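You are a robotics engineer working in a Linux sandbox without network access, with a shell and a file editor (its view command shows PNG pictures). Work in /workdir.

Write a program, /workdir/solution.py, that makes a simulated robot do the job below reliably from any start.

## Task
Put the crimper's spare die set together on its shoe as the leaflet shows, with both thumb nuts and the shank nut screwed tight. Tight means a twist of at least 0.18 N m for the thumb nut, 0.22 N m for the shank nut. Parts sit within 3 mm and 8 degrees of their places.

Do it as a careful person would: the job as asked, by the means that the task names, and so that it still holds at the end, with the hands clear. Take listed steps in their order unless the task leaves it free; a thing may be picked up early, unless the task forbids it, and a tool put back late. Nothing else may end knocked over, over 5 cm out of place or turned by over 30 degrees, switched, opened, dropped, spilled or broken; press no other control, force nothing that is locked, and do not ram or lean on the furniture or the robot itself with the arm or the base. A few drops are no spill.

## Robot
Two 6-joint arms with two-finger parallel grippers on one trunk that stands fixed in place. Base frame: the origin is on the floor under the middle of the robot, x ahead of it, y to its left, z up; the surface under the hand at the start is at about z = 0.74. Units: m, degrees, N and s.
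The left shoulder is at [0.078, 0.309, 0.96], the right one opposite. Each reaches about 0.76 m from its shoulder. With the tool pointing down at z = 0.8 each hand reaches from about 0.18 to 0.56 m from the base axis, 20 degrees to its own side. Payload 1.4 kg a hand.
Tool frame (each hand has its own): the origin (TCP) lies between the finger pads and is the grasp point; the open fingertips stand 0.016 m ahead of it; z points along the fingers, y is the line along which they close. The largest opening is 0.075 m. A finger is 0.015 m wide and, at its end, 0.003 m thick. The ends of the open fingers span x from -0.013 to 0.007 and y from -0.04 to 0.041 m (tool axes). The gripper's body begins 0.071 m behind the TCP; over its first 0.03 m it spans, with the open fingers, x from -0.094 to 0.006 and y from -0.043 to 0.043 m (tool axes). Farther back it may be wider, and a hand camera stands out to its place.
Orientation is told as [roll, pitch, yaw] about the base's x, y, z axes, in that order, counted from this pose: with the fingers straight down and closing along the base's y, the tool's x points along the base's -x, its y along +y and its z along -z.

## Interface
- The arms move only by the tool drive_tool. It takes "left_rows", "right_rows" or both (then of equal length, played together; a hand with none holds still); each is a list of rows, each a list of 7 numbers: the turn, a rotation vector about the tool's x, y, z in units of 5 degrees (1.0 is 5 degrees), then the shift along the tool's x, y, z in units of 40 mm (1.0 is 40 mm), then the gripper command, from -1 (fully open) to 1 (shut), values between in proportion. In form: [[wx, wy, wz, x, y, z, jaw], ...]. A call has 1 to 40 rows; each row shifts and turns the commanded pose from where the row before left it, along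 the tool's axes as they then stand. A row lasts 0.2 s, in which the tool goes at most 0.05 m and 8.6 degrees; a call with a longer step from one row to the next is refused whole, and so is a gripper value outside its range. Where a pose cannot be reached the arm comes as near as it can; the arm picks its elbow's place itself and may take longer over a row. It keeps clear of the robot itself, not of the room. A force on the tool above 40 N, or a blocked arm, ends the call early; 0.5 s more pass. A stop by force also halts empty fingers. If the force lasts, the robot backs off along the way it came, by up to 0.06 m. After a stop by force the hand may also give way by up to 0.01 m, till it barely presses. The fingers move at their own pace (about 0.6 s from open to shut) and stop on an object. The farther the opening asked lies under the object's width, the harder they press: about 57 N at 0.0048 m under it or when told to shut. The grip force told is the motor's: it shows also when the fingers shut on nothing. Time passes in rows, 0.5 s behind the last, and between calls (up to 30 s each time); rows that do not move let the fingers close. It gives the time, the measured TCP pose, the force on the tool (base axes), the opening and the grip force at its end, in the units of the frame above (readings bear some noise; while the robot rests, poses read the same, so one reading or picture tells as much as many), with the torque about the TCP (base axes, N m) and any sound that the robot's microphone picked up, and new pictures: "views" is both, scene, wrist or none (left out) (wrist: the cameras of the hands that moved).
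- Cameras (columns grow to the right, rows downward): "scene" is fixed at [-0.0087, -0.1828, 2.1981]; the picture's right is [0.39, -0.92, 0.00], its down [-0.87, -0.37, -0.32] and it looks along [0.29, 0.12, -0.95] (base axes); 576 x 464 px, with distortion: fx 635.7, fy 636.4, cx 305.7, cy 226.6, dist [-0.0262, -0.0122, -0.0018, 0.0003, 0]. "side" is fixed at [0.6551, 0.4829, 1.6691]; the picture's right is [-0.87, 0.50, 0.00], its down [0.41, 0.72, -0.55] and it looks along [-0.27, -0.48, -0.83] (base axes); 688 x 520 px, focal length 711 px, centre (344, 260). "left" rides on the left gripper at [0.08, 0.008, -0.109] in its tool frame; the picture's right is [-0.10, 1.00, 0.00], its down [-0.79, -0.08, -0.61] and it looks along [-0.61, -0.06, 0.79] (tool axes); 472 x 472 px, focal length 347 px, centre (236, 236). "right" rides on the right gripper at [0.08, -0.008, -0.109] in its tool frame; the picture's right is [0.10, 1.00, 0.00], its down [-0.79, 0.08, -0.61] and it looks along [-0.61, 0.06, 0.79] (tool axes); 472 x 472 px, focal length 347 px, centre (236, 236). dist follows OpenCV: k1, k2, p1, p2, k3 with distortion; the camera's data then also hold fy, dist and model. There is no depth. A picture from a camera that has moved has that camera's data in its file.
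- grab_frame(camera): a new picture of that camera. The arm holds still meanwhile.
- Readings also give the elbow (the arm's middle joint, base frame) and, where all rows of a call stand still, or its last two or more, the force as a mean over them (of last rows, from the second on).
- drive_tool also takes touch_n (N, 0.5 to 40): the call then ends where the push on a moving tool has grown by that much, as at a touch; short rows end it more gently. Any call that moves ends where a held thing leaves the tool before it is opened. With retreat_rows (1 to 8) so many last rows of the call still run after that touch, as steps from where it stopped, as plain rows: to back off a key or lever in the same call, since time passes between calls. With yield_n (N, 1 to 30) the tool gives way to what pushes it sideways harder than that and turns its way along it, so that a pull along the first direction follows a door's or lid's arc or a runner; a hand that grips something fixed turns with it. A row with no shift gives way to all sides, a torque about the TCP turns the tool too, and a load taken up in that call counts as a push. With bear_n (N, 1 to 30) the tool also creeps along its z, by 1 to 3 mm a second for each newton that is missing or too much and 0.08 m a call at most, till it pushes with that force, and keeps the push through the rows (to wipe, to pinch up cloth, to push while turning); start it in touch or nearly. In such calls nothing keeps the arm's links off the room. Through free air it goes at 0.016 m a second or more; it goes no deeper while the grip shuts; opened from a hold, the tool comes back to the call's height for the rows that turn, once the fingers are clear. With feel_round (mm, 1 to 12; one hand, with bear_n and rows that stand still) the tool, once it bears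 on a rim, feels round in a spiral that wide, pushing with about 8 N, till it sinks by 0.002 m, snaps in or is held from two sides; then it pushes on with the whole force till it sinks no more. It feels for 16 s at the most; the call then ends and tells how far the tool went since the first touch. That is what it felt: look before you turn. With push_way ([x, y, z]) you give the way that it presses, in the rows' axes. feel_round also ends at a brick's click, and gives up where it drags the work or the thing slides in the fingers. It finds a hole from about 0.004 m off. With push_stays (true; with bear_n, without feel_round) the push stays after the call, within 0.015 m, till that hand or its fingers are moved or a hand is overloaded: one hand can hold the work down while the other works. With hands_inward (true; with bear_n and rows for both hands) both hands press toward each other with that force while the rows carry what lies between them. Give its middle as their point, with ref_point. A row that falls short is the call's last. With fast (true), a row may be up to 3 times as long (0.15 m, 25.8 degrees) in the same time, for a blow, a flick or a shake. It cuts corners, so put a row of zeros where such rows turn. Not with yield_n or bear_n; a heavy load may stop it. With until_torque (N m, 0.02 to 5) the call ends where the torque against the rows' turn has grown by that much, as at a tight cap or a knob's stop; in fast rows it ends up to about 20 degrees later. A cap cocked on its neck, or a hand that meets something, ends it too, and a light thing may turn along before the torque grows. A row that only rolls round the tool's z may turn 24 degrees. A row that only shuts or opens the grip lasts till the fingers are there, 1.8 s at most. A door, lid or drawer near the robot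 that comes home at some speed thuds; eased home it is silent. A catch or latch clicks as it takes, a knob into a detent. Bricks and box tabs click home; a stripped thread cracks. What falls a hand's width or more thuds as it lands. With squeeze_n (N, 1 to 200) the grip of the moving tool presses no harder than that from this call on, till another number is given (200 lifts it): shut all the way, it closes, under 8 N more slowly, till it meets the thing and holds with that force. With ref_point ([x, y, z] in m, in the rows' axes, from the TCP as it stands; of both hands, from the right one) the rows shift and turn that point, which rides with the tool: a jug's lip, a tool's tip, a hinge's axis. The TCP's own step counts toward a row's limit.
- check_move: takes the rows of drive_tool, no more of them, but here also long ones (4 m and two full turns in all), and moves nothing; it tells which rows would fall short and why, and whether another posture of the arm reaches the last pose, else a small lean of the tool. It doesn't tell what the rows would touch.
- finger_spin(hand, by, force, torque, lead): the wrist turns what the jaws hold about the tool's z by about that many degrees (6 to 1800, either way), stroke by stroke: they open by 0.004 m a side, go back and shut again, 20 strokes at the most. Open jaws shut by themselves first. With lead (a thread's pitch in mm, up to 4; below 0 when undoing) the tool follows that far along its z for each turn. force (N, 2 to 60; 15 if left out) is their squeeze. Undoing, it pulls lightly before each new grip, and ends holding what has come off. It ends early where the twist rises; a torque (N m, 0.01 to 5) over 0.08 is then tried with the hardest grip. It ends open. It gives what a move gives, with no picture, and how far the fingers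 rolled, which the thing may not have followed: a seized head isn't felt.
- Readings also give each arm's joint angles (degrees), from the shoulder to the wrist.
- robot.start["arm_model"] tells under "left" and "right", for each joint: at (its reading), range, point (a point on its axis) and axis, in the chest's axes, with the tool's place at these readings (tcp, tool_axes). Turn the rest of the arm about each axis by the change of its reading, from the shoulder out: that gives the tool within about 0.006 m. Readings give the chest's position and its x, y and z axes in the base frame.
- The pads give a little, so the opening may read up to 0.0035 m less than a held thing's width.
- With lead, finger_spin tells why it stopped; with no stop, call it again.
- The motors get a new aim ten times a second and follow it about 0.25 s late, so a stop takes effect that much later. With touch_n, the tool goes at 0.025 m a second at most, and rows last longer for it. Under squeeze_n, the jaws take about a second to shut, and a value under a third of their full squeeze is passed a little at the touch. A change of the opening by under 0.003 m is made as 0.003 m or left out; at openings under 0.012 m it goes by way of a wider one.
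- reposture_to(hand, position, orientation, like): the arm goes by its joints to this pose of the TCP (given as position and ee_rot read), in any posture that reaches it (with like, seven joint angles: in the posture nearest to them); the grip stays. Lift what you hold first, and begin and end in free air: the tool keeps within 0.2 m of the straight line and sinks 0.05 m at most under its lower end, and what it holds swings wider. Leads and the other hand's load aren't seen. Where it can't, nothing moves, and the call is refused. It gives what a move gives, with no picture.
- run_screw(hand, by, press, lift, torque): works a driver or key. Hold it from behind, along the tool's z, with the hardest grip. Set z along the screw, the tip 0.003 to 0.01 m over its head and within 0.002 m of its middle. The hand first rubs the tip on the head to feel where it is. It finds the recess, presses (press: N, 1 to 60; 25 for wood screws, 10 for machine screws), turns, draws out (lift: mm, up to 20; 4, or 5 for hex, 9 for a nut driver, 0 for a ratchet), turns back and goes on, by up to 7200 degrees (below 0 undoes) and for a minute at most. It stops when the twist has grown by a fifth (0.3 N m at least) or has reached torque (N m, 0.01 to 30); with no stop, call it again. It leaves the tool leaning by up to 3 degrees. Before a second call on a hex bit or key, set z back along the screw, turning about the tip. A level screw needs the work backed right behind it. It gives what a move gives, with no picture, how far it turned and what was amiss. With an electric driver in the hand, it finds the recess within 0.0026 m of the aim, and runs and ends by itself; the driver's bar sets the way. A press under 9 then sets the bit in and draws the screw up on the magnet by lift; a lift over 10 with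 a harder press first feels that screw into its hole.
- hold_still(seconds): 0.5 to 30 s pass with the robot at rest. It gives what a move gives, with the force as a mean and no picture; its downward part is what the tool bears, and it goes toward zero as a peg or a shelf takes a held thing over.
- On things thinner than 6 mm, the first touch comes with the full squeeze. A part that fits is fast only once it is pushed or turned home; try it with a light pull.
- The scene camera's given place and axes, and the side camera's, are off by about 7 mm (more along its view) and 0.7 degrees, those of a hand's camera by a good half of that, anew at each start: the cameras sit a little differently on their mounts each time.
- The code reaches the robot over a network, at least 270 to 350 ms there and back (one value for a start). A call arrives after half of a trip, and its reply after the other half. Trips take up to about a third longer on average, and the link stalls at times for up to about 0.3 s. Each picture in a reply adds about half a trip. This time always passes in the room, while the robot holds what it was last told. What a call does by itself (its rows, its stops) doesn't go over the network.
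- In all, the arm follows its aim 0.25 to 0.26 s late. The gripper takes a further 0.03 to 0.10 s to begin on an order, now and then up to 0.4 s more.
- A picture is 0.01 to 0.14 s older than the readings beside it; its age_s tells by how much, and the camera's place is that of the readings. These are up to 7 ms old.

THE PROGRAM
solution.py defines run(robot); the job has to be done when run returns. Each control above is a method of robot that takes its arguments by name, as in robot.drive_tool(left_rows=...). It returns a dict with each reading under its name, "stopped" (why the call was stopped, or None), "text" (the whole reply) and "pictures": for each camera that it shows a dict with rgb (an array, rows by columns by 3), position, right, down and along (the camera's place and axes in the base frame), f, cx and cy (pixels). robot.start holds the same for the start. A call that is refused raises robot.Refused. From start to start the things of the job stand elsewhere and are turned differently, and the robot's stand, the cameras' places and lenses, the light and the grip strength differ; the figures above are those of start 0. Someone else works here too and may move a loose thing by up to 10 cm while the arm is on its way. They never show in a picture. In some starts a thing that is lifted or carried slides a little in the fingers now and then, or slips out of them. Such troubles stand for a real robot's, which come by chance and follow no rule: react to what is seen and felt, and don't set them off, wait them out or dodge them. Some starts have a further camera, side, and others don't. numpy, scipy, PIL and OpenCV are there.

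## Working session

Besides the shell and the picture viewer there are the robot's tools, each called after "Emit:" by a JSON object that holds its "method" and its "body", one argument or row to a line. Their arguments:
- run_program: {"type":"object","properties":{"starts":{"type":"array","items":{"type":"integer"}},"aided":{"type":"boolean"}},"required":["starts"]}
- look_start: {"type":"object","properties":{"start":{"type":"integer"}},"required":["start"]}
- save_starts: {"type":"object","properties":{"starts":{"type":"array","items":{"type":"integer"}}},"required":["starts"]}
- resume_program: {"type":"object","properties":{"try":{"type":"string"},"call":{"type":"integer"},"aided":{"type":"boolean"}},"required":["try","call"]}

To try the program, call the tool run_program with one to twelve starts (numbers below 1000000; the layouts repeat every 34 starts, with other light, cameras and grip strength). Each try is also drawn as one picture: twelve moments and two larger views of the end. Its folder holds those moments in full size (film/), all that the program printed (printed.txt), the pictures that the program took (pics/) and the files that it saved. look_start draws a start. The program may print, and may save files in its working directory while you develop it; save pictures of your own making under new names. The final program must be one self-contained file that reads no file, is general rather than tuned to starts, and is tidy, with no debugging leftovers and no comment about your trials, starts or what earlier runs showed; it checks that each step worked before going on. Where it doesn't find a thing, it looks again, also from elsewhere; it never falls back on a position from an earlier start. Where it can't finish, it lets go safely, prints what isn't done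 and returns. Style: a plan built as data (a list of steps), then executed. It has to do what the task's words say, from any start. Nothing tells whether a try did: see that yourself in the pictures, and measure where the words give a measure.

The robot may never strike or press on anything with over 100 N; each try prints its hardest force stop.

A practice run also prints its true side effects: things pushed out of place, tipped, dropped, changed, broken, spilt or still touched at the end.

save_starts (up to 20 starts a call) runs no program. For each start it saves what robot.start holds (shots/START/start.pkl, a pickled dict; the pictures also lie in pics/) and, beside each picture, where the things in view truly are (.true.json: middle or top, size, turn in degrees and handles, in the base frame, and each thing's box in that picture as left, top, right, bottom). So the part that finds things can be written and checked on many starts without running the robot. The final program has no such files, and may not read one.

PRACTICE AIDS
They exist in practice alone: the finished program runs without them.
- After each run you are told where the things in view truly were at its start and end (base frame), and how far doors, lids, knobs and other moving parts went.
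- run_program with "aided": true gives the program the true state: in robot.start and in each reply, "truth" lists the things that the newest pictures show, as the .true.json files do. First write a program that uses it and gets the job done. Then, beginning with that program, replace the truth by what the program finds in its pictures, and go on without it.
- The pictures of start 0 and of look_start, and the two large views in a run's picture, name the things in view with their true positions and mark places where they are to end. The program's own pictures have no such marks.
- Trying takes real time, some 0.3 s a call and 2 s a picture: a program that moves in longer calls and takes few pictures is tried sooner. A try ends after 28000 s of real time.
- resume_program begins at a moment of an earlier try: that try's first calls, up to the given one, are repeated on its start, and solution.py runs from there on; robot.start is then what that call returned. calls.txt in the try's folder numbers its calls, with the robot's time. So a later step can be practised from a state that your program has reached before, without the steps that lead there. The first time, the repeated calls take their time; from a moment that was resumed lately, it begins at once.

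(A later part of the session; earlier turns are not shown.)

```bash
cd /workdir && cat parts/30_pictures.py parts/40_estimate.py parts/50_arm.py
```

```text
# ------------------------------------------------------------------ pictures

def halve(image):
    even = image[:image.shape[0] // 2 * 2, :image.shape[1] // 2 * 2].astype(np.float32)
    return cv2.resize(even, None, fx=0.5, fy=0.5, interpolation=cv2.INTER_AREA)


@dataclass
class Match:
    """A shape fitted to a picture: its pose before the camera and what the edges tell about it."""
    T: np.ndarray
    information: np.ndarray = field(default_factory=lambda: np.zeros((6, 6)))
    pull: np.ndarray = field(default_factory=lambda: np.zeros(6))
    support: float = 0.0
    count: int = 0


class Picture:
    """One picture.  All poses here are in its camera's frame."""

    EDGE_NOISE, EDGE_BIAS = 0.7, 0.3
    TINTS = (("mat", (-0.7, 0.05)), ("grey", (-0.05, 0.06)), ("blue", (-0.45, 0.55)), ("blue", (-0.8, 0.38)),
             ("red", (0.9, 0.0)), ("wood", (0.2, -0.26)), ("yellow", (0.1, -0.62)), ("yellow", (0.3, -1.2)))

    def __init__(self, shot):
        self.rgb = shot["rgb"]
        self.image = cv2.GaussianBlur(self.rgb.astype(np.float32), (0, 0), 0.6)
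        self.focal = np.array([shot["f"], shot.get("fy", shot["f"])])
        self.centre = np.array([shot["cx"], shot["cy"]]) - 0.5
        self.distortion = np.array(shot.get("dist", np.zeros(5)), float)
        self.free = np.ones(self.rgb.shape[:2], bool)

    @cached_property
    def halved(self):
        (f, fy), (cx, cy) = self.focal / 2, (self.centre + 0.5) / 2
        picture = Picture(dict(rgb=halve(self.rgb), f=f, fy=fy, cx=cx, cy=cy, dist=self.distortion))
        picture.free = halve(self.free) > 0.9
        return picture

    @cached_property
    def tint(self):
        """How much redder and bluer than green each pixel is, whatever its brightness."""
        level = np.log(cv2.GaussianBlur(self.rgb.astype(np.float32), (0, 0), 0.8) + 6)
        return level[..., ::2] - level[..., 1:2]

    @cached_property
    def colours(self):
        """A mask for each colour."""
        nearest = np.linalg.norm(self.tint[:, :, None] - np.array([tint for _, tint in self.TINTS]), axis=3).argmin(axis=2)
        names = np.array([name for name, _ in self.TINTS])
        return {name: (names == name)[nearest] for name in set(names)}

    def _distorted(self, flat):
        k1, k2, p1, p2, k3 = self.distortion
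        x, y = flat[..., 0], flat[..., 1]
        r = np.minimum(x * x + y * y, 1)
        gain = 1 + r * (k1 + r * (k2 + r * k3))
        return np.stack([x * gain + 2 * p1 * x * y + p2 * (r + 2 * x * x),
                         y * gain + 2 * p2 * x * y + p1 * (r + 2 * y * y)], axis=-1)

    def project(self, points):
        flat = points[..., :2] / np.maximum(points[..., 2:], 0.005)
        return (self._distorted(flat) if self.distortion.any() else flat) * self.focal + self.centre

    def ray(self, pixel):
        flat = (np.asarray(pixel) - self.centre) / self.focal
        return np.r_[2 * flat - self._distorted(flat), 1]

    def shows(self, pixels, border=3):
        rows, columns = self.free.shape
        u, v = np.round(pixels).astype(int).T
        inside = (u >= border) & (u < columns - border) & (v >= border) & (v < rows - border)
        return inside & self.free[np.clip(v, 0, rows - 1), np.clip(u, 0, columns - 1)]

    def silhouette(self, shape, T, grown=0):
        mask = np.zeros(self.free.shape, np.uint8)
        for solid in shape.solids:
            corners = apply(T, solid.corners)
            if corners[:, 2].max() > 0.02:
                pixels = np.clip(self.project(corners), -4000, 4000)
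                cv2.fillConvexPoly(mask, cv2.convexHull(np.round(pixels * 4).astype(np.int32)), 1, shift=2)
        if grown:
            disc = cv2.getStructuringElement(cv2.MORPH_ELLIPSE, (2 * abs(grown) + 1,) * 2)
            mask = cv2.dilate(mask, disc) if grown > 0 else cv2.erode(mask, disc)
        return mask > 0

    def _traced(self, outline, T):
        """Places, pixels and pixel normals of an outline's points, and which of them can be used."""
        points = apply(T, outline[:, :3])
        pixels = self.project(points)
        along = self.project(points + outline[:, 3:6] @ T[:3, :3].T * 1e-4) - pixels
        size = np.linalg.norm(along, axis=1) + 1e-12
        usable = self.shows(pixels) & (points[:, 2] > 0.02) & (size * points[:, 2] > 0.25e-4 * self.focal[0])
        return points, pixels, np.c_[-along[:, 1], along[:, 0]] / size[:, None], usable

    def visible(self, shape, T, others=()):
        outline = shape.outline(invert(T)[:3, 3])
        outline = outline[self._traced(outline, T)[3]]
        for other, U in others:
            back = invert(U)
            outline = outline[~other.hides(back[:3, 3], apply(back @ T, outline[:, :3]), -0.3 * MM)]
        return outline

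    def drawn(self, shape, T):
        """The pixels along a shape's edges."""
        outline, mask = self.visible(shape, T), np.zeros(self.free.shape, np.uint8)
        ends = outline[:, None, :3] + outline[:, None, 3:6] * [[-0.5], [0.5]] * shape.spacing * MM
        cv2.polylines(mask, list(np.round(self.project(apply(T, ends))).astype(np.int32)), False, 1, 3)
        return mask > 0

    def framed(self, shape, T):
        """The share of a shape's outline that is neither outside the picture nor behind the fingers."""
        points = apply(T, shape.outline(invert(T)[:3, 3])[:, :3])
        return np.mean(self.shows(self.project(points)) & (points[:, 2] > 0.02)) if len(points) else 0.0

    def _nearest_edges(self, pixels, normals, blur):
        """Distance along each normal to the likeliest edge, and how clear and how parallel that edge is."""
        offsets = np.arange(-int(2 * blur + 2), int(2 * blur + 2) + 0.1, 0.5)
        lines = pixels[:, None] + offsets[:, None] * normals[:, None]
        along = 1.2 * np.c_[normals[:, 1], -normals[:, 0]][:, None]
        left, middle, right = (cv2.remap(self.image, (lines + k * along).astype(np.float32), None, cv2.INTER_CUBIC,
                                         borderMode=cv2.BORDER_REPLICATE) for k in (-1, 0, 1))
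        profile = (left + middle + right) / 3
        slope = np.linalg.norm(profile[:, 2:] - profile[:, :-2], axis=2)
        before, here, after = slope[:, :-2], slope[:, 1:-1], slope[:, 2:]
        worth = ((here >= before) & (here > after)) * here / (here + 12) * np.exp(-0.5 * (offsets[2:-2] / blur) ** 2)
        best = np.arange(len(pixels)), worth.argmax(axis=1)
        a, b, c = before[best], here[best], after[best]
        fraction = np.clip(0.25 * (a - c) / np.minimum(a - 2 * b + c, -1e-6), -0.25, 0.25)
        grain = 6 + 0.15 * profile[:, 2:-2][best].mean(axis=1)
        askew = 0.5 * ((left - right)[:, 2:-2][best] ** 2).sum(axis=1)
        return offsets[2:-2][best[1]] + fraction, (worth[best] > 0) * b * b / (b * b + grain + askew)

    def fit(self, shape, expected, covariance, others=(), start=None, blurs=(3, 2, 2, 1.2, 1, 1)):
        """Pull the shape onto the picture's edges, held back by what was expected."""
        T = expected if start is None else start
        stiffness = np.linalg.inv(covariance + spread(0.01, 0.01))
        for turn, blur in enumerate(blurs):
            if turn % 3 == 0:
                outline = self.visible(shape, T, others)
                if len(outline) < 10:
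                    return Match(T)
                members = outline[:, 6, None] == np.unique(outline[:, 6])
            points, pixels, normals, usable = self._traced(outline, T)
            offsets, trust = self._nearest_edges(pixels, normals, blur)
            scaled = normals * self.focal
            push = np.c_[scaled, -(scaled * points[:, :2]).sum(axis=1) / points[:, 2]] / points[:, 2:]
            J = np.c_[push, np.cross(points - T[:3, 3], push), offsets]
            back, step = stiffness @ gap(expected, T), np.zeros(6)
            for _ in range(3):
                misses = offsets - J[:, :6] @ step
                weights = trust * usable / (1 + (misses / (0.6 * blur)) ** 2) ** 2 / self.EDGE_NOISE ** 2
                weighted = J * weights[:, None]
                shared = members.T @ weighted
                normal = J.T @ weighted - shared.T @ (shared / (weights @ members + self.EDGE_BIAS ** -2)[:, None])
                step = np.linalg.solve(normal[:6, :6] + stiffness, normal[:6, 6] + back)
            T = nudge(T, step)
        support = np.mean(trust * np.exp(-0.5 * ((offsets - J[:, :6] @ step) / 0.7) ** 2)) / shape.clarity
        return Match(T, normal[:6, :6], normal[:6, 6] - normal[:6, :6] @ step, support, len(outline))

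    @cached_property
    def edge_maps(self):
        """For eight directions, how clearly each pixel lies on an edge across that direction."""
        gx, gy = (cv2.Sobel(self.image, -1, *order) / 8 for order in ((1, 0), (0, 1)))
        xx, xy, yy = (gx * gx).sum(axis=2), (gx * gy).sum(axis=2), (gy * gy).sum(axis=2)
        power = xx + yy + 1e-6
        strength = np.sqrt(power) / (np.sqrt(power) + 6) * self.free
        maps = []
        for angle in np.arange(8) * np.pi / 8:
            c, s = np.cos(angle), np.sin(angle)
            share = (c * c * xx + 2 * c * s * xy + s * s * yy) / power
            maps.append(cv2.GaussianBlur((strength * (share ** 4 - 0.25)).astype(np.float32), (0, 0), 1.3))
        return maps

    def slide(self, shape, T, reach, others=(), reward=None):
        """Slide the shape over the picture by up to reach pixels; gives the best agreement and its pose.

        Its edges count, and if reward is given, also what that map holds for the pixels it covers.
        """
        outline = self.visible(shape, T, others)
        if len(outline) < 10:
            return 0.0, T
        points, pixels, normals, _ = self._traced(outline, T)
        directions = np.round(np.arctan2(normals[:, 1], normals[:, 0]) * 8 / np.pi) % 8
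        marks = list(dict.fromkeys(map(tuple, np.c_[np.round(pixels) - reach, directions].astype(int).tolist())))
        some, size = marks[::1 + len(marks) // 120], 2 * reach + 1
        total = np.zeros((size, size), np.float32)
        for u, v, direction in some:
            patch = self.edge_maps[direction][max(v, 0):v + size, max(u, 0):u + size]
            total[max(-v, 0):, max(-u, 0):][:patch.shape[0], :patch.shape[1]] += patch
        total *= len(marks) ** 0.5 / len(some)
        cover = self.silhouette(shape, T).astype(np.uint8) if reward is not None else None
        if cover is not None and cover.any():
            u, v, width, height = cv2.boundingRect(cover)
            total += cv2.matchTemplate(np.pad(reward, reach)[v:v + height + 2 * reach, u:u + width + 2 * reach],
                                       cover[v:v + height, u:u + width].astype(np.float32), cv2.TM_CCORR)
        moved = np.array(np.unravel_index(total.argmax(), total.shape))[::-1] - reach
        old = points.mean(axis=0)
        new = old + np.r_[moved / self.focal * old[2], 0]
        return total.max(), pose(rotation(np.cross(old, new) / length(old) / length(new))) @ T

    def locate(self, shape, expected, covariance, others=()):
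        """Fit the shape, trying it in many poses first where it is only roughly known."""
        distance = max(expected[2, 3], 0.08)
        reach = 3 * np.sqrt(np.linalg.eigvalsh(covariance[:2, :2])[-1]) * self.focal[0] / distance
        size = np.abs(shape.samples[:, :3]).max() * self.focal[0] / distance
        warp = size * (np.sqrt(np.trace(covariance[3:, 3:])) + np.sqrt(covariance[2, 2]) / distance)
        starts = [expected]
        if reach > 4 or warp > 3:
            steps = CHANCE.multivariate_normal(np.zeros(6), covariance, int(min(40, 2 * warp)))
            steps[:, :2] = steps[:, 2:3] * expected[:2, 3] / distance
            tried = [self.slide(shape, nudge(expected, step), int(min(reach + 2, 100)), others)
                     for step in [np.zeros(6), *steps]]
            starts += [T for _, T in sorted(tried, key=lambda entry: -entry[0])[:3]]
        matches = [self.fit(shape, expected, covariance, others, start) for start in starts]
        return max(matches, key=lambda match: match.support * match.count ** 0.5)


# ------------------------------------------------------------------ the filter

STATES = 180


class Frame:
    """A pose relative to a parent, whose error is six of the filter's states."""

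    size = 6

    def __init__(self):
        self.parent, self.T, self.states = None, np.eye(4), None

    def placed(self):
        """The pose in the base frame, and the twist that each state gives it."""
        above, J = self.parent.placed() if self.parent else (np.eye(4), np.zeros((6, STATES)))
        T, R = above @ self.T, above[:3, :3]
        J[:, self.states] = np.block([[R, skew(T[:3, 3]) @ R], [np.zeros((3, 3)), R]])
        return T, J

    @property
    def pose(self):
        return self.parent.pose @ self.T if self.parent else self.T

    def correct(self, step):
        self.T = nudge(self.T, step)


class Joints:
    """An arm's tool frame.  Each joint's reading is off by an offset, a slope, backlash and a drift."""

    size = 24
    MIDDLE = np.array([0, 30, 90, 50, 0, 0]) * DEG
    OFFSET = np.array([1.5, 1.8, 2.2, 2.8, 2.8, 2.8]) * DEG
    SLOPE = np.array([0.025, 0.02, 0.02, 0.025, 0.025, 0.006])
    BACKLASH = np.array([0.17, 0.02, 0.0, 0.02, 0.08, 0.1]) * DEG
    DRIFT = np.array([0.12, 0.18, 0.2, 0.3, 0.3, 0.3]) * DEG
    DRIFT_TRAVEL = 60 * DEG
    PRIOR = np.diag(np.r_[OFFSET, SLOPE, np.full(6, 0.08 * DEG), DRIFT] ** 2)

    def __init__(self, side, reading):
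        self.side, self.reading, self.heading, self.states = side, reading, np.zeros(6), None
        self.terms = np.array([np.zeros(6), np.zeros(6), self.BACKLASH, np.zeros(6)])

    def _weights(self, q, heading):
        drift = np.exp(-length(q - self.reading) / self.DRIFT_TRAVEL)
        return np.array([np.ones(6), q - self.MIDDLE, -heading, np.full(6, drift)])

    def true(self, reading, heading):
        """The true angles at this reading, with the joints last moved the ways of heading."""
        return reading + (self._weights(reading, heading) * self.terms).sum(axis=0)

    def reading_for(self, q, heading=np.zeros(6)):
        rough = q - self.terms[0] - self.terms[1] * (q - self.MIDDLE)
        return rough + q - self.true(rough, heading)

    @property
    def q(self):
        return self.true(self.reading, self.heading)

    @property
    def pose(self):
        return forward(self.side, self.q)

    def placed(self):
        T, points, axes = chain(self.side, self.q)
        J = np.zeros((6, STATES))
        J[:, self.states] = (np.tile(np.c_[np.cross(points, axes), axes].T, 4)
                             * self._weights(self.reading, self.heading).ravel())
        return T, J

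    def correct(self, step):
        self.terms += step.reshape(4, 6)


class Filter:
    """A Kalman filter over the errors of all frames."""

    def __init__(self):
        self.frames, self.P = [], np.zeros((STATES, STATES))

    def add(self, frame, covariance=0.0):
        first = sum(other.size for other in self.frames)
        frame.states = slice(first, first + frame.size)
        self.P[frame.states, frame.states] = covariance
        self.frames.append(frame)
        return frame

    def attach(self, frame, parent, T, covariance):
        """Start afresh on a frame, at T in its parent's frame."""
        frame.parent, frame.T = parent, T
        self.P[frame.states] = self.P[:, frame.states] = 0
        self.P[frame.states, frame.states] = covariance

    def loosen(self, frame, covariance):
        self.P[frame.states, frame.states] += covariance

    def moved(self, joints, reading):
        """Take a new reading of an arm; the farther it went, the less is known of its drift."""
        kept = np.exp(-length(reading - joints.reading) / joints.DRIFT_TRAVEL)
        drift = slice(joints.states.stop - 6, joints.states.stop)
        joints.reading = reading
        joints.terms[3] *= kept
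        self.P[drift] *= kept
        self.P[:, drift] *= kept
        self.P[drift, drift] += np.diag((1 - kept ** 2) * joints.DRIFT ** 2 + (0.04 * DEG) ** 2)

    @staticmethod
    def _relative(frame, viewer):
        (T, J), (V, K) = frame.placed(), viewer.placed()
        H = J - K
        H[:3] -= skew(T[:3, 3]) @ H[3:]
        return invert(V) @ T, twice(V[:3, :3].T) @ H

    def expect(self, frame, viewer):
        """Where frame should be as seen from viewer, and the covariance of that."""
        T, H = self._relative(frame, viewer)
        return T, H @ self.P @ H.T

    def update(self, frame, camera, match):
        total = np.zeros(STATES)
        for _ in range(3):
            T, H = self._relative(frame, camera)
            gain = self.P @ H.T @ np.linalg.inv(np.eye(6) + match.information @ H @ self.P @ H.T)
            step = gain @ (match.pull + match.information @ (gap(match.T, T) + H @ total)) - total
            total += step
            for each in self.frames:
                each.correct(step[each.states])
        self.P -= gain @ match.information @ H @ self.P
        self.P = (self.P + self.P.T) / 2


# ------------------------------------------------------------------ arms

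def axes_pose(shot):
    u, _, vt = np.linalg.svd(np.c_[shot["right"], shot["down"], shot["along"]])
    return pose(u @ vt, shot["position"])


def read_pose(reply, side):
    R = Rotation.from_euler("xyz", reply[side + "_ee_rot"], degrees=True).as_matrix() @ FINGERS_DOWN
    return pose(R, reply[side + "_position"])


class Arm:
    """Drives one arm along paths of true joint angles.

    Its joints are springs with friction, so the commanded pose leads the wanted one by what friction,
    the load and any push take up, and by a trim for what the arm was last found to be off.
    """

    OPEN = 0.075
    FRICTION = np.array([0.23, 0.7, 0.42, 0.35, 0.36, 0.36]) * DEG
    STIFFNESS = np.array([80, 80, 80, 10, 10, 10.0])
    NIMBLE = np.array([0, 0, 0, 1, 1, 0])

    def __init__(self, robot, side, filter, pair):
        self.robot, self.side, self.filter, self.pair = robot, side, filter, pair
        self.reply, self.held, self.pinch, self.calibrated = robot.start, None, None, False
        self.opening, self.width = self.OPEN, robot.start[side + "_width"]
        self.joints = filter.add(Joints(side, inverse(side, read_pose(self.reply, side))), Joints.PRIOR)
        self.camera = filter.add(Frame())
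        mount = invert(read_pose(self.reply, side)) @ axes_pose(robot.start["pictures"][side])
        filter.attach(self.camera, self.joints, mount, recast(spread((3, 3, 7), 0.3), mount[:3, :3]))
        self._start_afresh()

    def _start_afresh(self):
        self.command, self.sure = read_pose(self.reply, self.side), False
        self.goal, self.lead, self.trim = self.joints.reading, np.zeros(6), np.zeros(6)

    def make_sure(self):
        """Set the commanded pose outright, so that it is known again."""
        if not self.sure:
            angles = Rotation.from_matrix(self.command[:3, :3] @ FINGERS_DOWN).as_euler("xyz", degrees=True)
            self.note(self.robot.reposture_to(hand=self.side, position=self.command[:3, 3].tolist(),
                                              orientation=angles.tolist()))
            self.sure = True

    @property
    def pose(self):
        return self.joints.pose

    @property
    def wanted(self):
        return self.joints.true(self.goal, self.joints.heading)

    @property
    def gripping(self):
        return self.width / MM > self.pinch.width - 4.5

    def solve(self, T, margin=1.0):
        """True joint angles for the tool at T, or None if that is not within reach by margin degrees."""
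        q = inverse(self.side, T)
        if q is not None:
            reading = self.joints.reading_for(q)
            if (np.minimum(reading - JOINT_LOW, JOINT_HIGH - reading) > margin * DEG).all():
                return q
        return None

    def reach(self, T):
        q = self.solve(T)
        if q is None:
            raise Trouble(f"the {self.side} arm does not reach")
        return q

    def _rows_to(self, reading, push, twist):
        """Rows that hold the arm at reading, pressing down by push (N) and turning left by twist (N m)."""
        T, points, axes = chain(self.side, reading)
        weight = self.held.kind.weight if self.held else 0.0
        torques = np.cross(axes, T[:3, 3] - points)[:, 2] * (weight - push) + axes[:, 2] * twist
        q = reading + self.FRICTION * self.lead + self.trim + torques / self.STIFFNESS
        step = gap(forward(self.side, np.clip(q, JOINT_LOW, JOINT_HIGH)), self.command)
        count = int(max(length(step[:3]) / 0.048, length(step[3:]) / (8.3 * DEG))) + 1
        self.goal = reading
        return [self._row(step / count) for _ in range(count)]

    def _row(self, step):
        """The row for a step of the commanded pose, rounded as the robot rounds it."""
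        back = self.command[:3, :3].T
        turn, shift = np.round(back @ step[3:] / DEG, 2), np.round(back @ step[:3] / MM, 1)
        self.command = self.command @ pose(rotation(turn * DEG), shift * MM)
        return [*(turn / 5).tolist(), *(shift / 40).tolist(), float(1 - 2 * self.opening / self.OPEN)]

    def rows(self, path, pace=1.0, push=0.0, twist=0.0):
        """Rows through the joint angles of path; at pace 1 the tool goes about 0.2 m a second."""
        rows = []
        for end in path:
            start = self.wanted
            step = gap(forward(self.side, end), forward(self.side, start))
            size = max(length(step[:3]) / 0.04, length(step[3:]) / (7 * DEG), max(abs(end - start)) / (8 * DEG))
            moving = abs(end - start) > 0.06 * DEG
            self.lead[moving] = self.joints.heading[moving] = np.sign(end - start)[moving]
            for q in np.linspace(start, end, int(size / pace) + 2)[1:]:
                rows += self._rows_to(self.joints.reading_for(q, self.joints.heading), push, twist)
        return rows

    def pause(self, count=1):
        return [self._row(np.zeros(6))] * count

    def fingers(self, opening):
        self.opening = min(opening, self.OPEN)
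        return self.pause()

    def relax(self):
        """Rows that stop any push and leave the arm where it is."""
        self.lead, self.trim = np.zeros(6), np.zeros(6)
        return self._rows_to(self.joints.reading, self.held.kind.weight if self.held else 0.0, 0.0)

    def attempt(self, rows, **options):
        """Play rows; gives the reason if they were cut short, which resets the commanded poses of both arms."""
        for first in range(0, len(rows), 40):
            self.note(self.robot.drive_tool(**{self.side + "_rows": rows[first:first + 40]}, views="none", **options))
            if self.reply["stopped"] or any("out of reach" in key for key in self.reply):
                for arm in self.pair:
                    arm.note(self.reply)
                    arm._start_afresh()
                return self.reply["stopped"] or "out of reach"
        return None

    def drive(self, rows, **options):
        reason = self.attempt(rows, **options)
        if reason:
            raise Trouble(f"the {self.side} arm stopped: {reason}")

    def note(self, reply):
        self.reply, self.width = reply, reply[self.side + "_width"]
        reading = inverse(self.side, read_pose(reply, self.side))
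        self.filter.moved(self.joints, self.joints.reading if reading is None else reading)

    def move(self, path, pace=1.0, learn=0.0):
        """Go through free air, and add the share learn of what the arm is then off to the trim."""
        self.drive(self.rows(path, pace) + self.pause())
        self.trim = np.clip(self.trim + learn * (self.goal - self.joints.reading), -2.5 * DEG, 2.5 * DEG)

    @property
    def tip(self):
        """The point that is steered, in the tool's frame: the foot of what is held, or else the TCP."""
        return self.held.T[:3, 3] if self.held else np.zeros(3)

    def inch(self, shift):
        """Shift the tip a little on the level, by the joints that stick least."""
        T, points, axes = chain(self.side, self.joints.q)
        levers = np.cross(axes, apply(T, self.tip) - points)[:, :2].T
        step = self.NIMBLE * (np.linalg.pinv(levers * self.NIMBLE) @ shift)
        turning = (step * self.lead <= 0) & (abs(step) > 0.05 * DEG)
        self.trim = np.where(turning, self.joints.reading + step - self.goal, self.trim + 0.8 * step)
        self.lead[turning] = self.joints.heading[turning] = np.sign(step)[turning]
        self.drive(self._rows_to(self.goal, 0.0, 0.0) + self.pause())

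    def picture(self):
        """A picture with the fingers masked; the first ones tell how the camera sits on the hand."""
        picture = Picture(self.robot.grab_frame(camera=self.side)["pictures"][self.side])
        if not self.calibrated:
            match = picture.locate(fingers_shape(self.width), *self.filter.expect(self.joints, self.camera))
            self.calibrated = match.support > 0.68
            if self.calibrated:
                self.filter.update(self.joints, self.camera, match)
        picture.free = ~picture.silhouette(fingers_shape(self.width), invert(self.camera.T), 2)
        return picture
```

```bash
cd /workdir && cat parts/55_terrain.py parts/60_world.py parts/65_finder.py
```

```text
# ------------------------------------------------------------------ obstacles

def hand_points():
    """Points on the hand, as three sets: one finger at no opening, the rest of the hand, and a unit ball."""
    outside = [(-7, 3, 16), (7, 3, 16), (-14, 4, 8), (7, 4, 8), (-29, 6, -10), (7, 7, -10),
               (-50, 10, -32), (8, 16, -32), (-94, 14, -57), (9, 34, -57)]
    tip, root = ([(x, y, z) for x, thick, z in corners for y in (0, thick)] for corners in (outside[:6], outside[4:]))
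    camera = [(x, y, z) for x, z in ((89, -100), (102, -121), (84, -136), (66, -114)) for y in (-23, 23)]
    body = (Shape(1).block((-98, 12), (-46, 46), (-100, -55)).round_solid(((36, -200), (36, -100)), -44)
            .solid(camera).block((-20, 70), (-12, 12), (-135, -113)))
    ball = np.array([p for p in itertools.product((-1, 0, 1), repeat=3) if any(p)], float)
    return (np.vstack([Solid(tip).skin(4), Solid(root).skin(9)]), body.skin(16),
            ball / np.linalg.norm(ball, axis=1, keepdims=True))


FINGERTIP = 16
FINGER, HAND_BODY, BALL = hand_points()


def hand_at(opening):
    finger = FINGER + Y * opening / 2
    return np.vstack([finger, finger * (1, -1, 1), HAND_BODY])


OPEN_HAND = hand_at(Arm.OPEN)


class Terrain:
    """The height of everything on the table, mapped again with each of several margins around it."""

    CORNER, CELLS = np.array([0.0, -0.85]), (1050, 1700)
    MARGINS = (2, 3, 5, 8, 12, 20, 32)
    DECK_EDGE, DECK_GUARD, DECK_TOP = 0.15, 0.172, 0.885

    def __init__(self, things):
        heights = np.full(self.CELLS, TABLE, np.float32)
        heights[:int(self.DECK_EDGE / MM)] = self.DECK_TOP
        for thing in things:
            for solid in thing.shape.solids:
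                self._draw(heights, solid, thing.pose)
        self.maps = []
        for grown in range(1, self.MARGINS[-1] + 1):
            brush = cv2.getStructuringElement(cv2.MORPH_CROSS if grown % 2 else cv2.MORPH_RECT, (3, 3))
            heights = cv2.dilate(heights, brush)
            if grown in self.MARGINS:
                self.maps.append(heights)

    def _draw(self, heights, solid, T):
        cells = np.round((apply(T, solid.corners)[:, :2] - self.CORNER) / MM).astype(np.int32)
        low, high = np.maximum(cells.min(axis=0), 0), np.minimum(cells.max(axis=0) + 1, self.CELLS)
        if (high <= low).any():
            return
        mask = np.zeros(high - low, np.uint8)
        cv2.fillConvexPoly(mask, cv2.convexHull(np.ascontiguousarray((cells - low)[:, ::-1], np.int32)), 1)
        x, y = (np.mgrid[low[0]:high[0], low[1]:high[1]].T * MM + self.CORNER).T
        top = np.full(x.shape, apply(T, solid.corners)[:, 2].max())
        for a, b, c, d in solid.planes @ invert(T):
            if c > 0.3:
                top = np.minimum(top, -(a * x + b * y + d) / c)
        window = heights[low[0]:high[0], low[1]:high[1]]
        window[:] = np.maximum(window, top * mask)

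    def _cells(self, points):
        return tuple(np.clip(np.round((points[:, :2] - self.CORNER) / MM), 0, np.array(self.CELLS) - 1).astype(int).T)

    def height(self, points, margin):
        """The highest ground within margin mm of each point."""
        return self.maps[self.MARGINS.index(margin)][self._cells(points)]

    def clearance(self, points):
        """The widest margin (mm) that all these points keep."""
        rows, columns = self._cells(points)
        z = points[:, 2]
        for margin, heights in zip(self.MARGINS[::-1], self.maps[::-1]):
            near = z < heights[rows, columns] + margin * MM
            if not near.any():
                return margin
            rows, columns, z = rows[near], columns[near], z[near]
        return 0

    def guarded(self, arm, q):
        """Whether the robot, going by its own readings, would keep the hand from coming so near to its deck."""
        x, _, z = apply(forward(arm.side, arm.joints.reading_for(q)), OPEN_HAND).T
        return ((x < self.DECK_GUARD) & (z < self.DECK_TOP)).any()

    def room(self, arm, q, points, floor=0.0):
        """The clearance of an arm at q whose hand, with its load, is made of points and is to stay above floor."""
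        T, joints, _ = chain(arm.side, q)
        if (points @ T[2, :3]).min() + T[2, 3] < floor or T[0, 3] < 0.4 and self.guarded(arm, q):
            return 0
        centres = [joints[4], joints[3], 0.7 * joints[3] + 0.3 * joints[2], 0.4 * joints[3] + 0.6 * joints[2]]
        return self.clearance(np.vstack([apply(T, points)] + [centre + 0.045 * BALL for centre in centres]))


# ------------------------------------------------------------------ the world

class Thing(Frame):
    """A thing that was seen keeps its last pose when it is no longer known to be there."""

    def __init__(self, kind, T=np.eye(4)):
        super().__init__()
        self.kind, self.shape, self.T, self.match, self.seat = kind, kind.shape, T, None, None
        self.seen = self.known = self.given_up = False

    @property
    def middle(self):
        return apply(self.pose, self.kind.middle)


class World:
    """The things on the table, all placed in the shoe's frame, and the cameras that look at them."""

    SKIDS = (spread((0.05, 0.05, 0), (0, 0, 0.05)), spread((3, 3, 0), (0, 0, 3)))
    SHIFTS = (spread((0.08, 0.08, 0.05), 0.08), spread((3, 3, 1.5), (3, 3, 8)))
    SLIDES = (spread((0.3, 0.05, 0.3), (0.2, 0.4, 0.2)), spread((2.5, 0.1, 2.5), (1, 2, 1)), spread((6, 0.5, 6), (2, 5, 2)))

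    def __init__(self, robot):
        self.robot, self.filter, self.arms, self.mishaps = robot, Filter(), [], []
        self.arms.extend(Arm(robot, side, self.filter, self.arms) for side in ARM_BASE)
        self.things = [self.filter.add(Thing(kind)) for kind in FIXTURES + PARTS]
        self.shoe = self.things[0]
        self.scene = self.filter.add(Frame())
        self.filter.attach(self.scene, None, axes_pose(robot.start["pictures"]["scene"]), spread(9, 0.7))

    def all(self, kind):
        return [thing for thing in self.things if thing.kind is kind]

    def known(self, kinds):
        return [thing for thing in self.things if thing.kind in kinds and thing.known]

    def missing(self, kinds):
        return [thing for thing in self.things if thing.kind in kinds and not thing.known]

    def loose(self):
        return [part for part in self.known(PARTS) if not part.seat]

    def terrain(self, without=(), more=()):
        left_out = [*without, *(arm.held for arm in self.arms)]
        return Terrain([thing for thing in self.things if thing.seen and thing not in left_out] + list(more))

    def misgiving(self, arm, T):
        """What it costs to bring the tool near to a pose in which something has gone wrong for this arm."""
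        return sum(3 * np.exp(-np.sum(((T - U) / (0.8, 0.8, 0.8, 0.1)) ** 2)) for other, U in self.mishaps if other is arm)

    def put(self, thing, T, covariance):
        """Note that thing lies at T in the base frame."""
        parent = None if thing is self.shoe else self.shoe
        back = invert(parent.pose) if parent else np.eye(4)
        if thing.kind.round:
            spinless = np.eye(6) - np.outer(np.r_[0, 0, 0, T[:3, 2]], np.r_[0, 0, 0, T[:3, 2]])
            covariance = spinless @ covariance @ spinless
        self.filter.attach(thing, parent, back @ T, recast(covariance, back[:3, :3]))
        thing.seen, thing.known, thing.given_up = True, True, False

    def unsettle(self, part, height):
        """Allow for a part having moved within its play, and up or down by about height mm."""
        self.filter.loosen(part, spread((0.6, 0.6, height), (0.5, 0.5, 0 if part.kind.round else 0.5)))

    def in_front_of(self, shape, T, camera, besides=None):
        """The known things that may hide a shape at T from the camera, with their poses before it."""
        def cone(shape, T):
            corners = apply(T, shape.corners)
            middle = corners.mean(axis=0)
            radius = np.linalg.norm(corners - middle, axis=1).max()
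            return middle / length(middle), np.arcsin(min(1.0, radius / length(middle)))

        back, (way, angle), others = invert(camera.pose), cone(shape, T), []
        for thing in self.things:
            if thing.known and thing is not besides:
                other_way, other_angle = cone(thing.shape, back @ thing.pose)
                if np.arccos(np.clip(way @ other_way, -1, 1)) < angle + other_angle:
                    others.append((thing.shape, back @ thing.pose))
        return others

    def _slacks(self, thing):
        """How far a thing may have moved in its parent's frame since it was last seen, the likeliest first."""
        if thing is self.shoe:
            return [np.zeros((6, 6))]
        if thing.kind in FIXTURES:
            return self.SKIDS
        if thing.parent is self.shoe:
            shifts = self.SHIFTS[:1] if thing.seat else self.SHIFTS
            return [recast(shift, lever=-thing.T[:3, :3] @ thing.kind.middle) for shift in shifts]
        return [recast(slide, lever=thing.T[:3, 3] - Z * 0.01) for slide in self.SLIDES]

    def measure(self, thing, picture, camera):
        """Fit a known thing in a picture and learn from that; one that plainly is not there is no longer known."""
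        T, covariance = self.filter.expect(thing, camera)
        while thing.shape.roughness * MM * picture.focal[0] > 1.4 * max(length(apply(T, thing.kind.middle)), 0.1):
            picture = picture.halved
        others = self.in_front_of(thing.shape, T, camera, thing)
        shown, best = len(picture.visible(thing.shape, T, others)), None
        if shown < 20:
            return
        needed, wariness = (0.4, 0.02) if any(arm.held is thing for arm in self.arms) else (0.5, 0.0)
        for slack in self._slacks(thing):
            doubt = covariance + recast(slack, T[:3, :3] @ thing.T[:3, :3].T)
            match = picture.locate(thing.shape, T, doubt, others)
            surprise = gap(match.T, T) @ np.linalg.solve(doubt + spread(0.3, 0.3), gap(match.T, T))
            kept = picture.drawn(thing.shape, match.T).sum() / picture.drawn(thing.shape, T).sum()
            worth = match.support * min(1.0, 1.05 * kept, 1.1 * match.count / shown) - wariness * surprise
            if worth > needed and surprise < 30:
                thing.match, best, needed = match, slack, worth + 0.1
                if worth > 0.72:
                    break
            needed = max(needed, 0.5)
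        if thing.match:
            self.filter.loosen(thing, best)
            self.filter.update(thing, camera, thing.match)
        elif thing.parent is self.shoe and not thing.seat and T[2, 3] < 0.35:
            thing.known = shown < 0.6 * len(thing.shape.outline(invert(T)[:3, 3]))

    def look(self, arm):
        """Take a picture and measure everything known that it shows, the largest things first."""
        picture, back = arm.picture(), invert(arm.camera.pose)
        shown = {}
        for thing in self.things:
            thing.match = None
            if thing.known and thing.kind is not LEAFLET and length(apply(back, thing.middle)) < 0.5:
                shown[thing] = len(picture.visible(thing.shape, back @ thing.pose)) * thing.shape.spacing
        for thing in sorted(shown, key=lambda thing: -shown[thing] * (3 if thing is self.shoe else 1)):
            if shown[thing]:
                self.measure(thing, picture, arm.camera)
        return picture

    def overview(self):
        return Picture(self.robot.grab_frame(camera="scene")["pictures"]["scene"])


# ------------------------------------------------------------------ finding things

@dataclass
class Find:
    """A thing fitted to a patch: score tells how much it explains, trust how well."""
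    score: float
    trust: float
    kind: Kind
    T: np.ndarray
    covariance: np.ndarray
    match: Match


class Finder:
    """Tries the things that are not yet known on what is unexplained in one picture.

    A thorough finder also thinks of parts that have fallen over or onto the shoe.
    """

    BENCH = np.array([(0.15, -0.8), (1.0, 0.8)])

    def __init__(self, world, picture, camera, thorough=False):
        self.world, self.picture, self.camera, self.thorough = world, picture, camera, thorough
        self.mat = np.zeros(picture.free.shape, np.uint8)
        points = cv2.findNonZero(cv2.erode(picture.colours["mat"].astype(np.uint8), np.ones((9, 9))))
        if points is not None:
            cv2.fillConvexPoly(self.mat, cv2.convexHull(points), 1)

    @cached_property
    def taken(self):
        """The pixels along the shoe's edges, which are no sign of a part."""
        return self.picture.drawn(SHOE.shape, invert(self.camera.pose) @ self.world.shoe.pose)

    def ground(self):
        return self.world.terrain(without=self.world.missing(FIXTURES + PARTS))

    def coloured(self, kind):
        return np.any([self.picture.colours[name] for name in kind.colours], axis=0)

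    def unexplained(self):
        """The pixels that are neither the mat nor a known thing; a large thing explains only its own colour."""
        picture, back = self.picture, invert(self.camera.pose)
        odd = picture.free & ~picture.colours["mat"]
        for thing in self.world.things:
            shown = odd & picture.silhouette(thing.shape, back @ thing.pose, 3) if thing.known else np.False_
            if shown.any() and thing.kind in (HOLDER, BOARD, REST):
                shown &= np.linalg.norm(picture.tint - np.median(picture.tint[shown], axis=0), axis=2) < 0.17
            elif shown.any() and thing.kind in (SHOE, PLATE):
                shown &= self.coloured(thing.kind)
                if thing.kind is SHOE and self.thorough:
                    shown &= ~self.blots(back @ thing.pose)
            odd &= ~shown
        return odd

    def blots(self, T):
        """The pixels on the shoe's top that are much darker or brighter than the rest of it."""
        top, light = self.picture.silhouette(SHOE_FACE, T) & self.picture.free, self.picture.image[..., 1] + 6
        return top & (abs(np.log(light / np.median(light[top]))) > 0.22) if top.any() else top

    def point(self, pixel, z):
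        """Where the sight line through a pixel comes down to height z."""
        eye, way = self.camera.pose[:3, 3], self.camera.pose[:3, :3] @ self.picture.ray(pixel)
        return eye + way * (z - eye[2]) / min(way[2], -0.05)

    def scale(self, pixel):
        """What a pixel spans on the table."""
        return length(self.point(pixel, TABLE + 0.01) - self.camera.pose[:3, 3]) / self.picture.focal[0]

    def patches(self, odd):
        """The middles of the unexplained patches on the bench, as (pixel, radius in m), the largest first."""
        depth = cv2.distanceTransform(cv2.morphologyEx(odd * self.mat, cv2.MORPH_CLOSE, np.ones((3, 3))), cv2.DIST_L2, 5)
        patches = []
        while depth.max() >= 1.9:
            radius, pixel = cv2.minMaxLoc(depth)[1::2]
            point, scale = self.point(pixel, TABLE + 0.01), self.scale(pixel)
            if (self.BENCH[0] < point[:2]).all() and (point[:2] < self.BENCH[1]).all() and radius * scale > 3 * MM:
                patches.append((np.array(pixel), radius * scale))
            cv2.circle(depth, pixel, int(1.6 * radius + 0.008 / scale), 0, -1)
        return patches

    def guesses(self, kind, pixel, terrain):
        """Poses in which a thing of this kind could rest so that it shows at pixel, and whether that is usual."""
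        for number, rest in enumerate(kind.rests[:None if self.thorough else kind.usual]):
            middle, upright = apply(rest, kind.middle)[2], abs(rest[2, 2]) > 0.95
            near = np.linspace(self.point(pixel, TABLE + middle), self.point(pixel, TABLE + middle + 0.03), 6)
            levels = [TABLE, *terrain.height(near, 8).tolist()] if kind.pinches else [TABLE]
            if kind is PLATE:
                levels = [TABLE + 6 * MM]
            if kind in (SHOE, LEAFLET):
                yaws = range(-120, -60, 5)
            else:
                yaws = range(0, 180 if not kind.round else 1 if upright else 360, 10)
            for level, yaw in itertools.product({round(level / 0.004): level for level in levels}.values(), yaws):
                yield shifted(*self.point(pixel, level + middle)[:2], level) @ turned(Z, yaw) @ rest, number < kind.usual

    def doubt(self, kind, T, terrain):
        """How far from T a thing may really be: on uneven ground it may lean."""
        if not kind.pinches:
            return spread((10, 10, 0.05), (0.02, 0.02, 4))
        if kind is PLATE:
            return recast(spread((8, 8, 6), (10, 5, 5)), T[:3, :3])
        corners = apply(T, kind.shape.corners)
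        ground = terrain.height(np.vstack([corners, corners.mean(axis=0)]), 3)
        uneven = max(abs(ground - corners[:, 2].min())) > 2 * MM
        squat = np.ptp(corners[:, 2]) < 1.5 * kind.radius
        lean = 12 if uneven and squat else 0.4 if abs(T[2, 2]) > 0.99 else 4
        return spread((8, 8, 7 if uneven else 1), (lean, lean, 6))

    def possible(self, kind, T, terrain):
        """Whether a thing at T would neither hover nor stick in something else."""
        points = apply(T, kind.shape.points)
        lowest = (points[:, 2].min() - TABLE) / MM
        hovering = (points[:, 2] - terrain.height(points, 3)).min() > (22 if kind is PLATE else 5) * MM
        sticking = any(thing.shape.contains(apply(invert(thing.pose), points), 7 * MM).any()
                       for thing in self.world.things if thing.known and kind.pinches)
        return lowest > -6 and not hovering and not sticking

    def judged(self, kind, T, usual, rough, odd, terrain):
        """A thing fitted near T and judged by its edges and by the patch it covers; None if it will not do."""
        picture, back, large = self.picture, invert(self.camera.pose), kind.large
        covariance = recast(self.doubt(kind, T, terrain), lever=-T[:3, :3] @ kind.middle)
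        prior = (kind.shape, back @ T, recast(covariance, back[:3, :3]), self.world.in_front_of(kind.shape, back @ T, self.camera))
        match = picture.fit(*prior, rough.locate(*prior).T)
        framed = 0.2 if kind is LEAFLET else 0.5 if large else 0.85
        if (match.count < 40 or picture.framed(kind.shape, match.T) < framed
                or not self.possible(kind, self.camera.pose @ match.T, terrain)):
            return None
        pixel = length(apply(match.T, kind.middle)) / picture.focal[0] / MM
        inside = picture.silhouette(kind.shape, match.T) & picture.free
        around = picture.silhouette(kind.shape, match.T, int(7 / pixel) + 2) & ~picture.silhouette(kind.shape, match.T, 2)
        covered = (odd & self.coloured(kind))[inside].mean()
        bare = picture.colours["mat"][inside].mean() * (0.2 if kind.shiny else 1)
        borrowed = 0 if large else self.taken[picture.drawn(kind.shape, match.T)].mean()
        trust = (match.support - (0.1 if large else 0.4) * odd[around].mean() - 0.5 * max(0, bare - 0.2)
                 - 2.5 * max(0, 0.27 - covered) - 0.6 * max(0, borrowed - 0.1) - (0 if usual else 0.04))
        score = (trust - 0.42) * match.count * min(kind.shape.spacing, 4) + (covered - bare) * inside.sum() * pixel ** 2 / 15
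        return Find(score, trust, kind, T, covariance, match)

    def tried(self, kind, pixel, odd, terrain):
        """The best fits of one kind of thing near a pixel, begun in a picture so small that few guesses will do."""
        rough, size, back = self.picture, kind.radius / self.scale(pixel), invert(self.camera.pose)
        reward = (odd & self.coloured(kind)) - (0.2 if kind.shiny else 1.0) * self.picture.colours["mat"]
        while size > 34:
            rough, size, reward = rough.halved, size / 2, halve(reward)
        reward = (reward * 3 / size ** 2).astype(np.float32)
        slid = sorted((rough.slide(kind.shape, back @ T, int(0.8 * size) + 3, (), reward) + (T, usual)
                       for T, usual in self.guesses(kind, pixel, terrain)), key=lambda entry: -entry[0])
        for _, moved, guess, usual in slid[:2] + [entry for entry in slid[2:] if entry[3]][:1]:
            place = apply(guess, kind.middle)
            T = shifted(*(self.point(self.picture.project(apply(moved, kind.middle)), place[2]) - place)) @ guess
            yield self.judged(kind, T, usual, rough, odd, terrain)

    def best(self, kinds, pixel, radius, odd, terrain):
        """The thing that best explains a patch."""
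        disc = odd & (np.linalg.norm(np.indices(odd.shape).T - pixel[::-1], axis=2).T < radius / self.scale(pixel) + 3)
        finds = [find for kind in dict.fromkeys(kinds)
                 if self.coloured(kind)[disc].mean() > 0.3 and (0.1 if kind.large else 0.06) < radius / kind.radius < 1.1
                 and (kind.large or self.scale(pixel) < 1.1 * MM)
                 for find in self.tried(kind, pixel, odd, terrain) if find]
        return max(finds, key=lambda find: find.score, default=None)

    def note(self, thing, T, covariance, match):
        self.world.put(thing, T, covariance)
        self.world.filter.update(thing, self.camera, match)
        thing.match = match

    def discover_pillars(self):
        """Try the missing pillars in the holder's holes, where they mirror the wood too well to show as patches."""
        world, back, doubt = self.world, invert(self.camera.pose), spread((3, 3, 2), 0.4)
        for holder, x, y in itertools.product(world.known([HOLDER]), (-45, 45), (-40, 40)):
            T = holder.pose @ shifted(x * MM, y * MM, 8 * MM)
            if world.missing([PILLAR]) and all(length(gap(other.pose, T)[:2]) > 0.02 for other in world.known([PILLAR])):
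                match = self.picture.locate(PILLAR.shape, back @ T, recast(doubt, back[:3, :3]),
                                            world.in_front_of(PILLAR.shape, back @ T, self.camera))
                if match.count > 70 and match.support > 0.62 and match.T[2, 3] < 0.4:
                    dev_find(self, Find(0, match.support, PILLAR, T, doubt, match), True, 0)
                    self.note(world.missing([PILLAR])[0], T, doubt, match)

    def discover(self, kinds, trust):
        """Note the missing things of these kinds that fit with at least this trust."""
        if not self.world.missing(kinds):
            return
        odd, terrain = self.unexplained(), self.ground()
        for pixel, radius in self.patches(odd):
            missing = self.world.missing(kinds)
            find = missing and odd[pixel[1], pixel[0]] and self.best(kinds, pixel, radius, odd, terrain)
            thing = find and next((thing for thing in missing if thing.kind is find.kind), None)
            if find: dev_find(self, find, thing, trust)
            if thing and find.trust > trust:
                self.note(thing, find.T, find.covariance, find.match)
                odd, terrain = self.unexplained(), self.ground()

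    def discover_large(self):
        for kinds, trust in (((HOLDER, BOARD, CARTON), 0.7), ((HOLDER, BOARD, CARTON), 0.55), ((PLATE,), 0.6), ((REST,), 0.57)):
            self.discover([thing.kind for thing in self.world.missing(kinds)], trust)

    def leads(self):
        """The places of the small patches that are left unexplained."""
        return [self.point(pixel, TABLE + 0.015) for pixel, radius in self.patches(self.unexplained()) if radius < 0.08]
```

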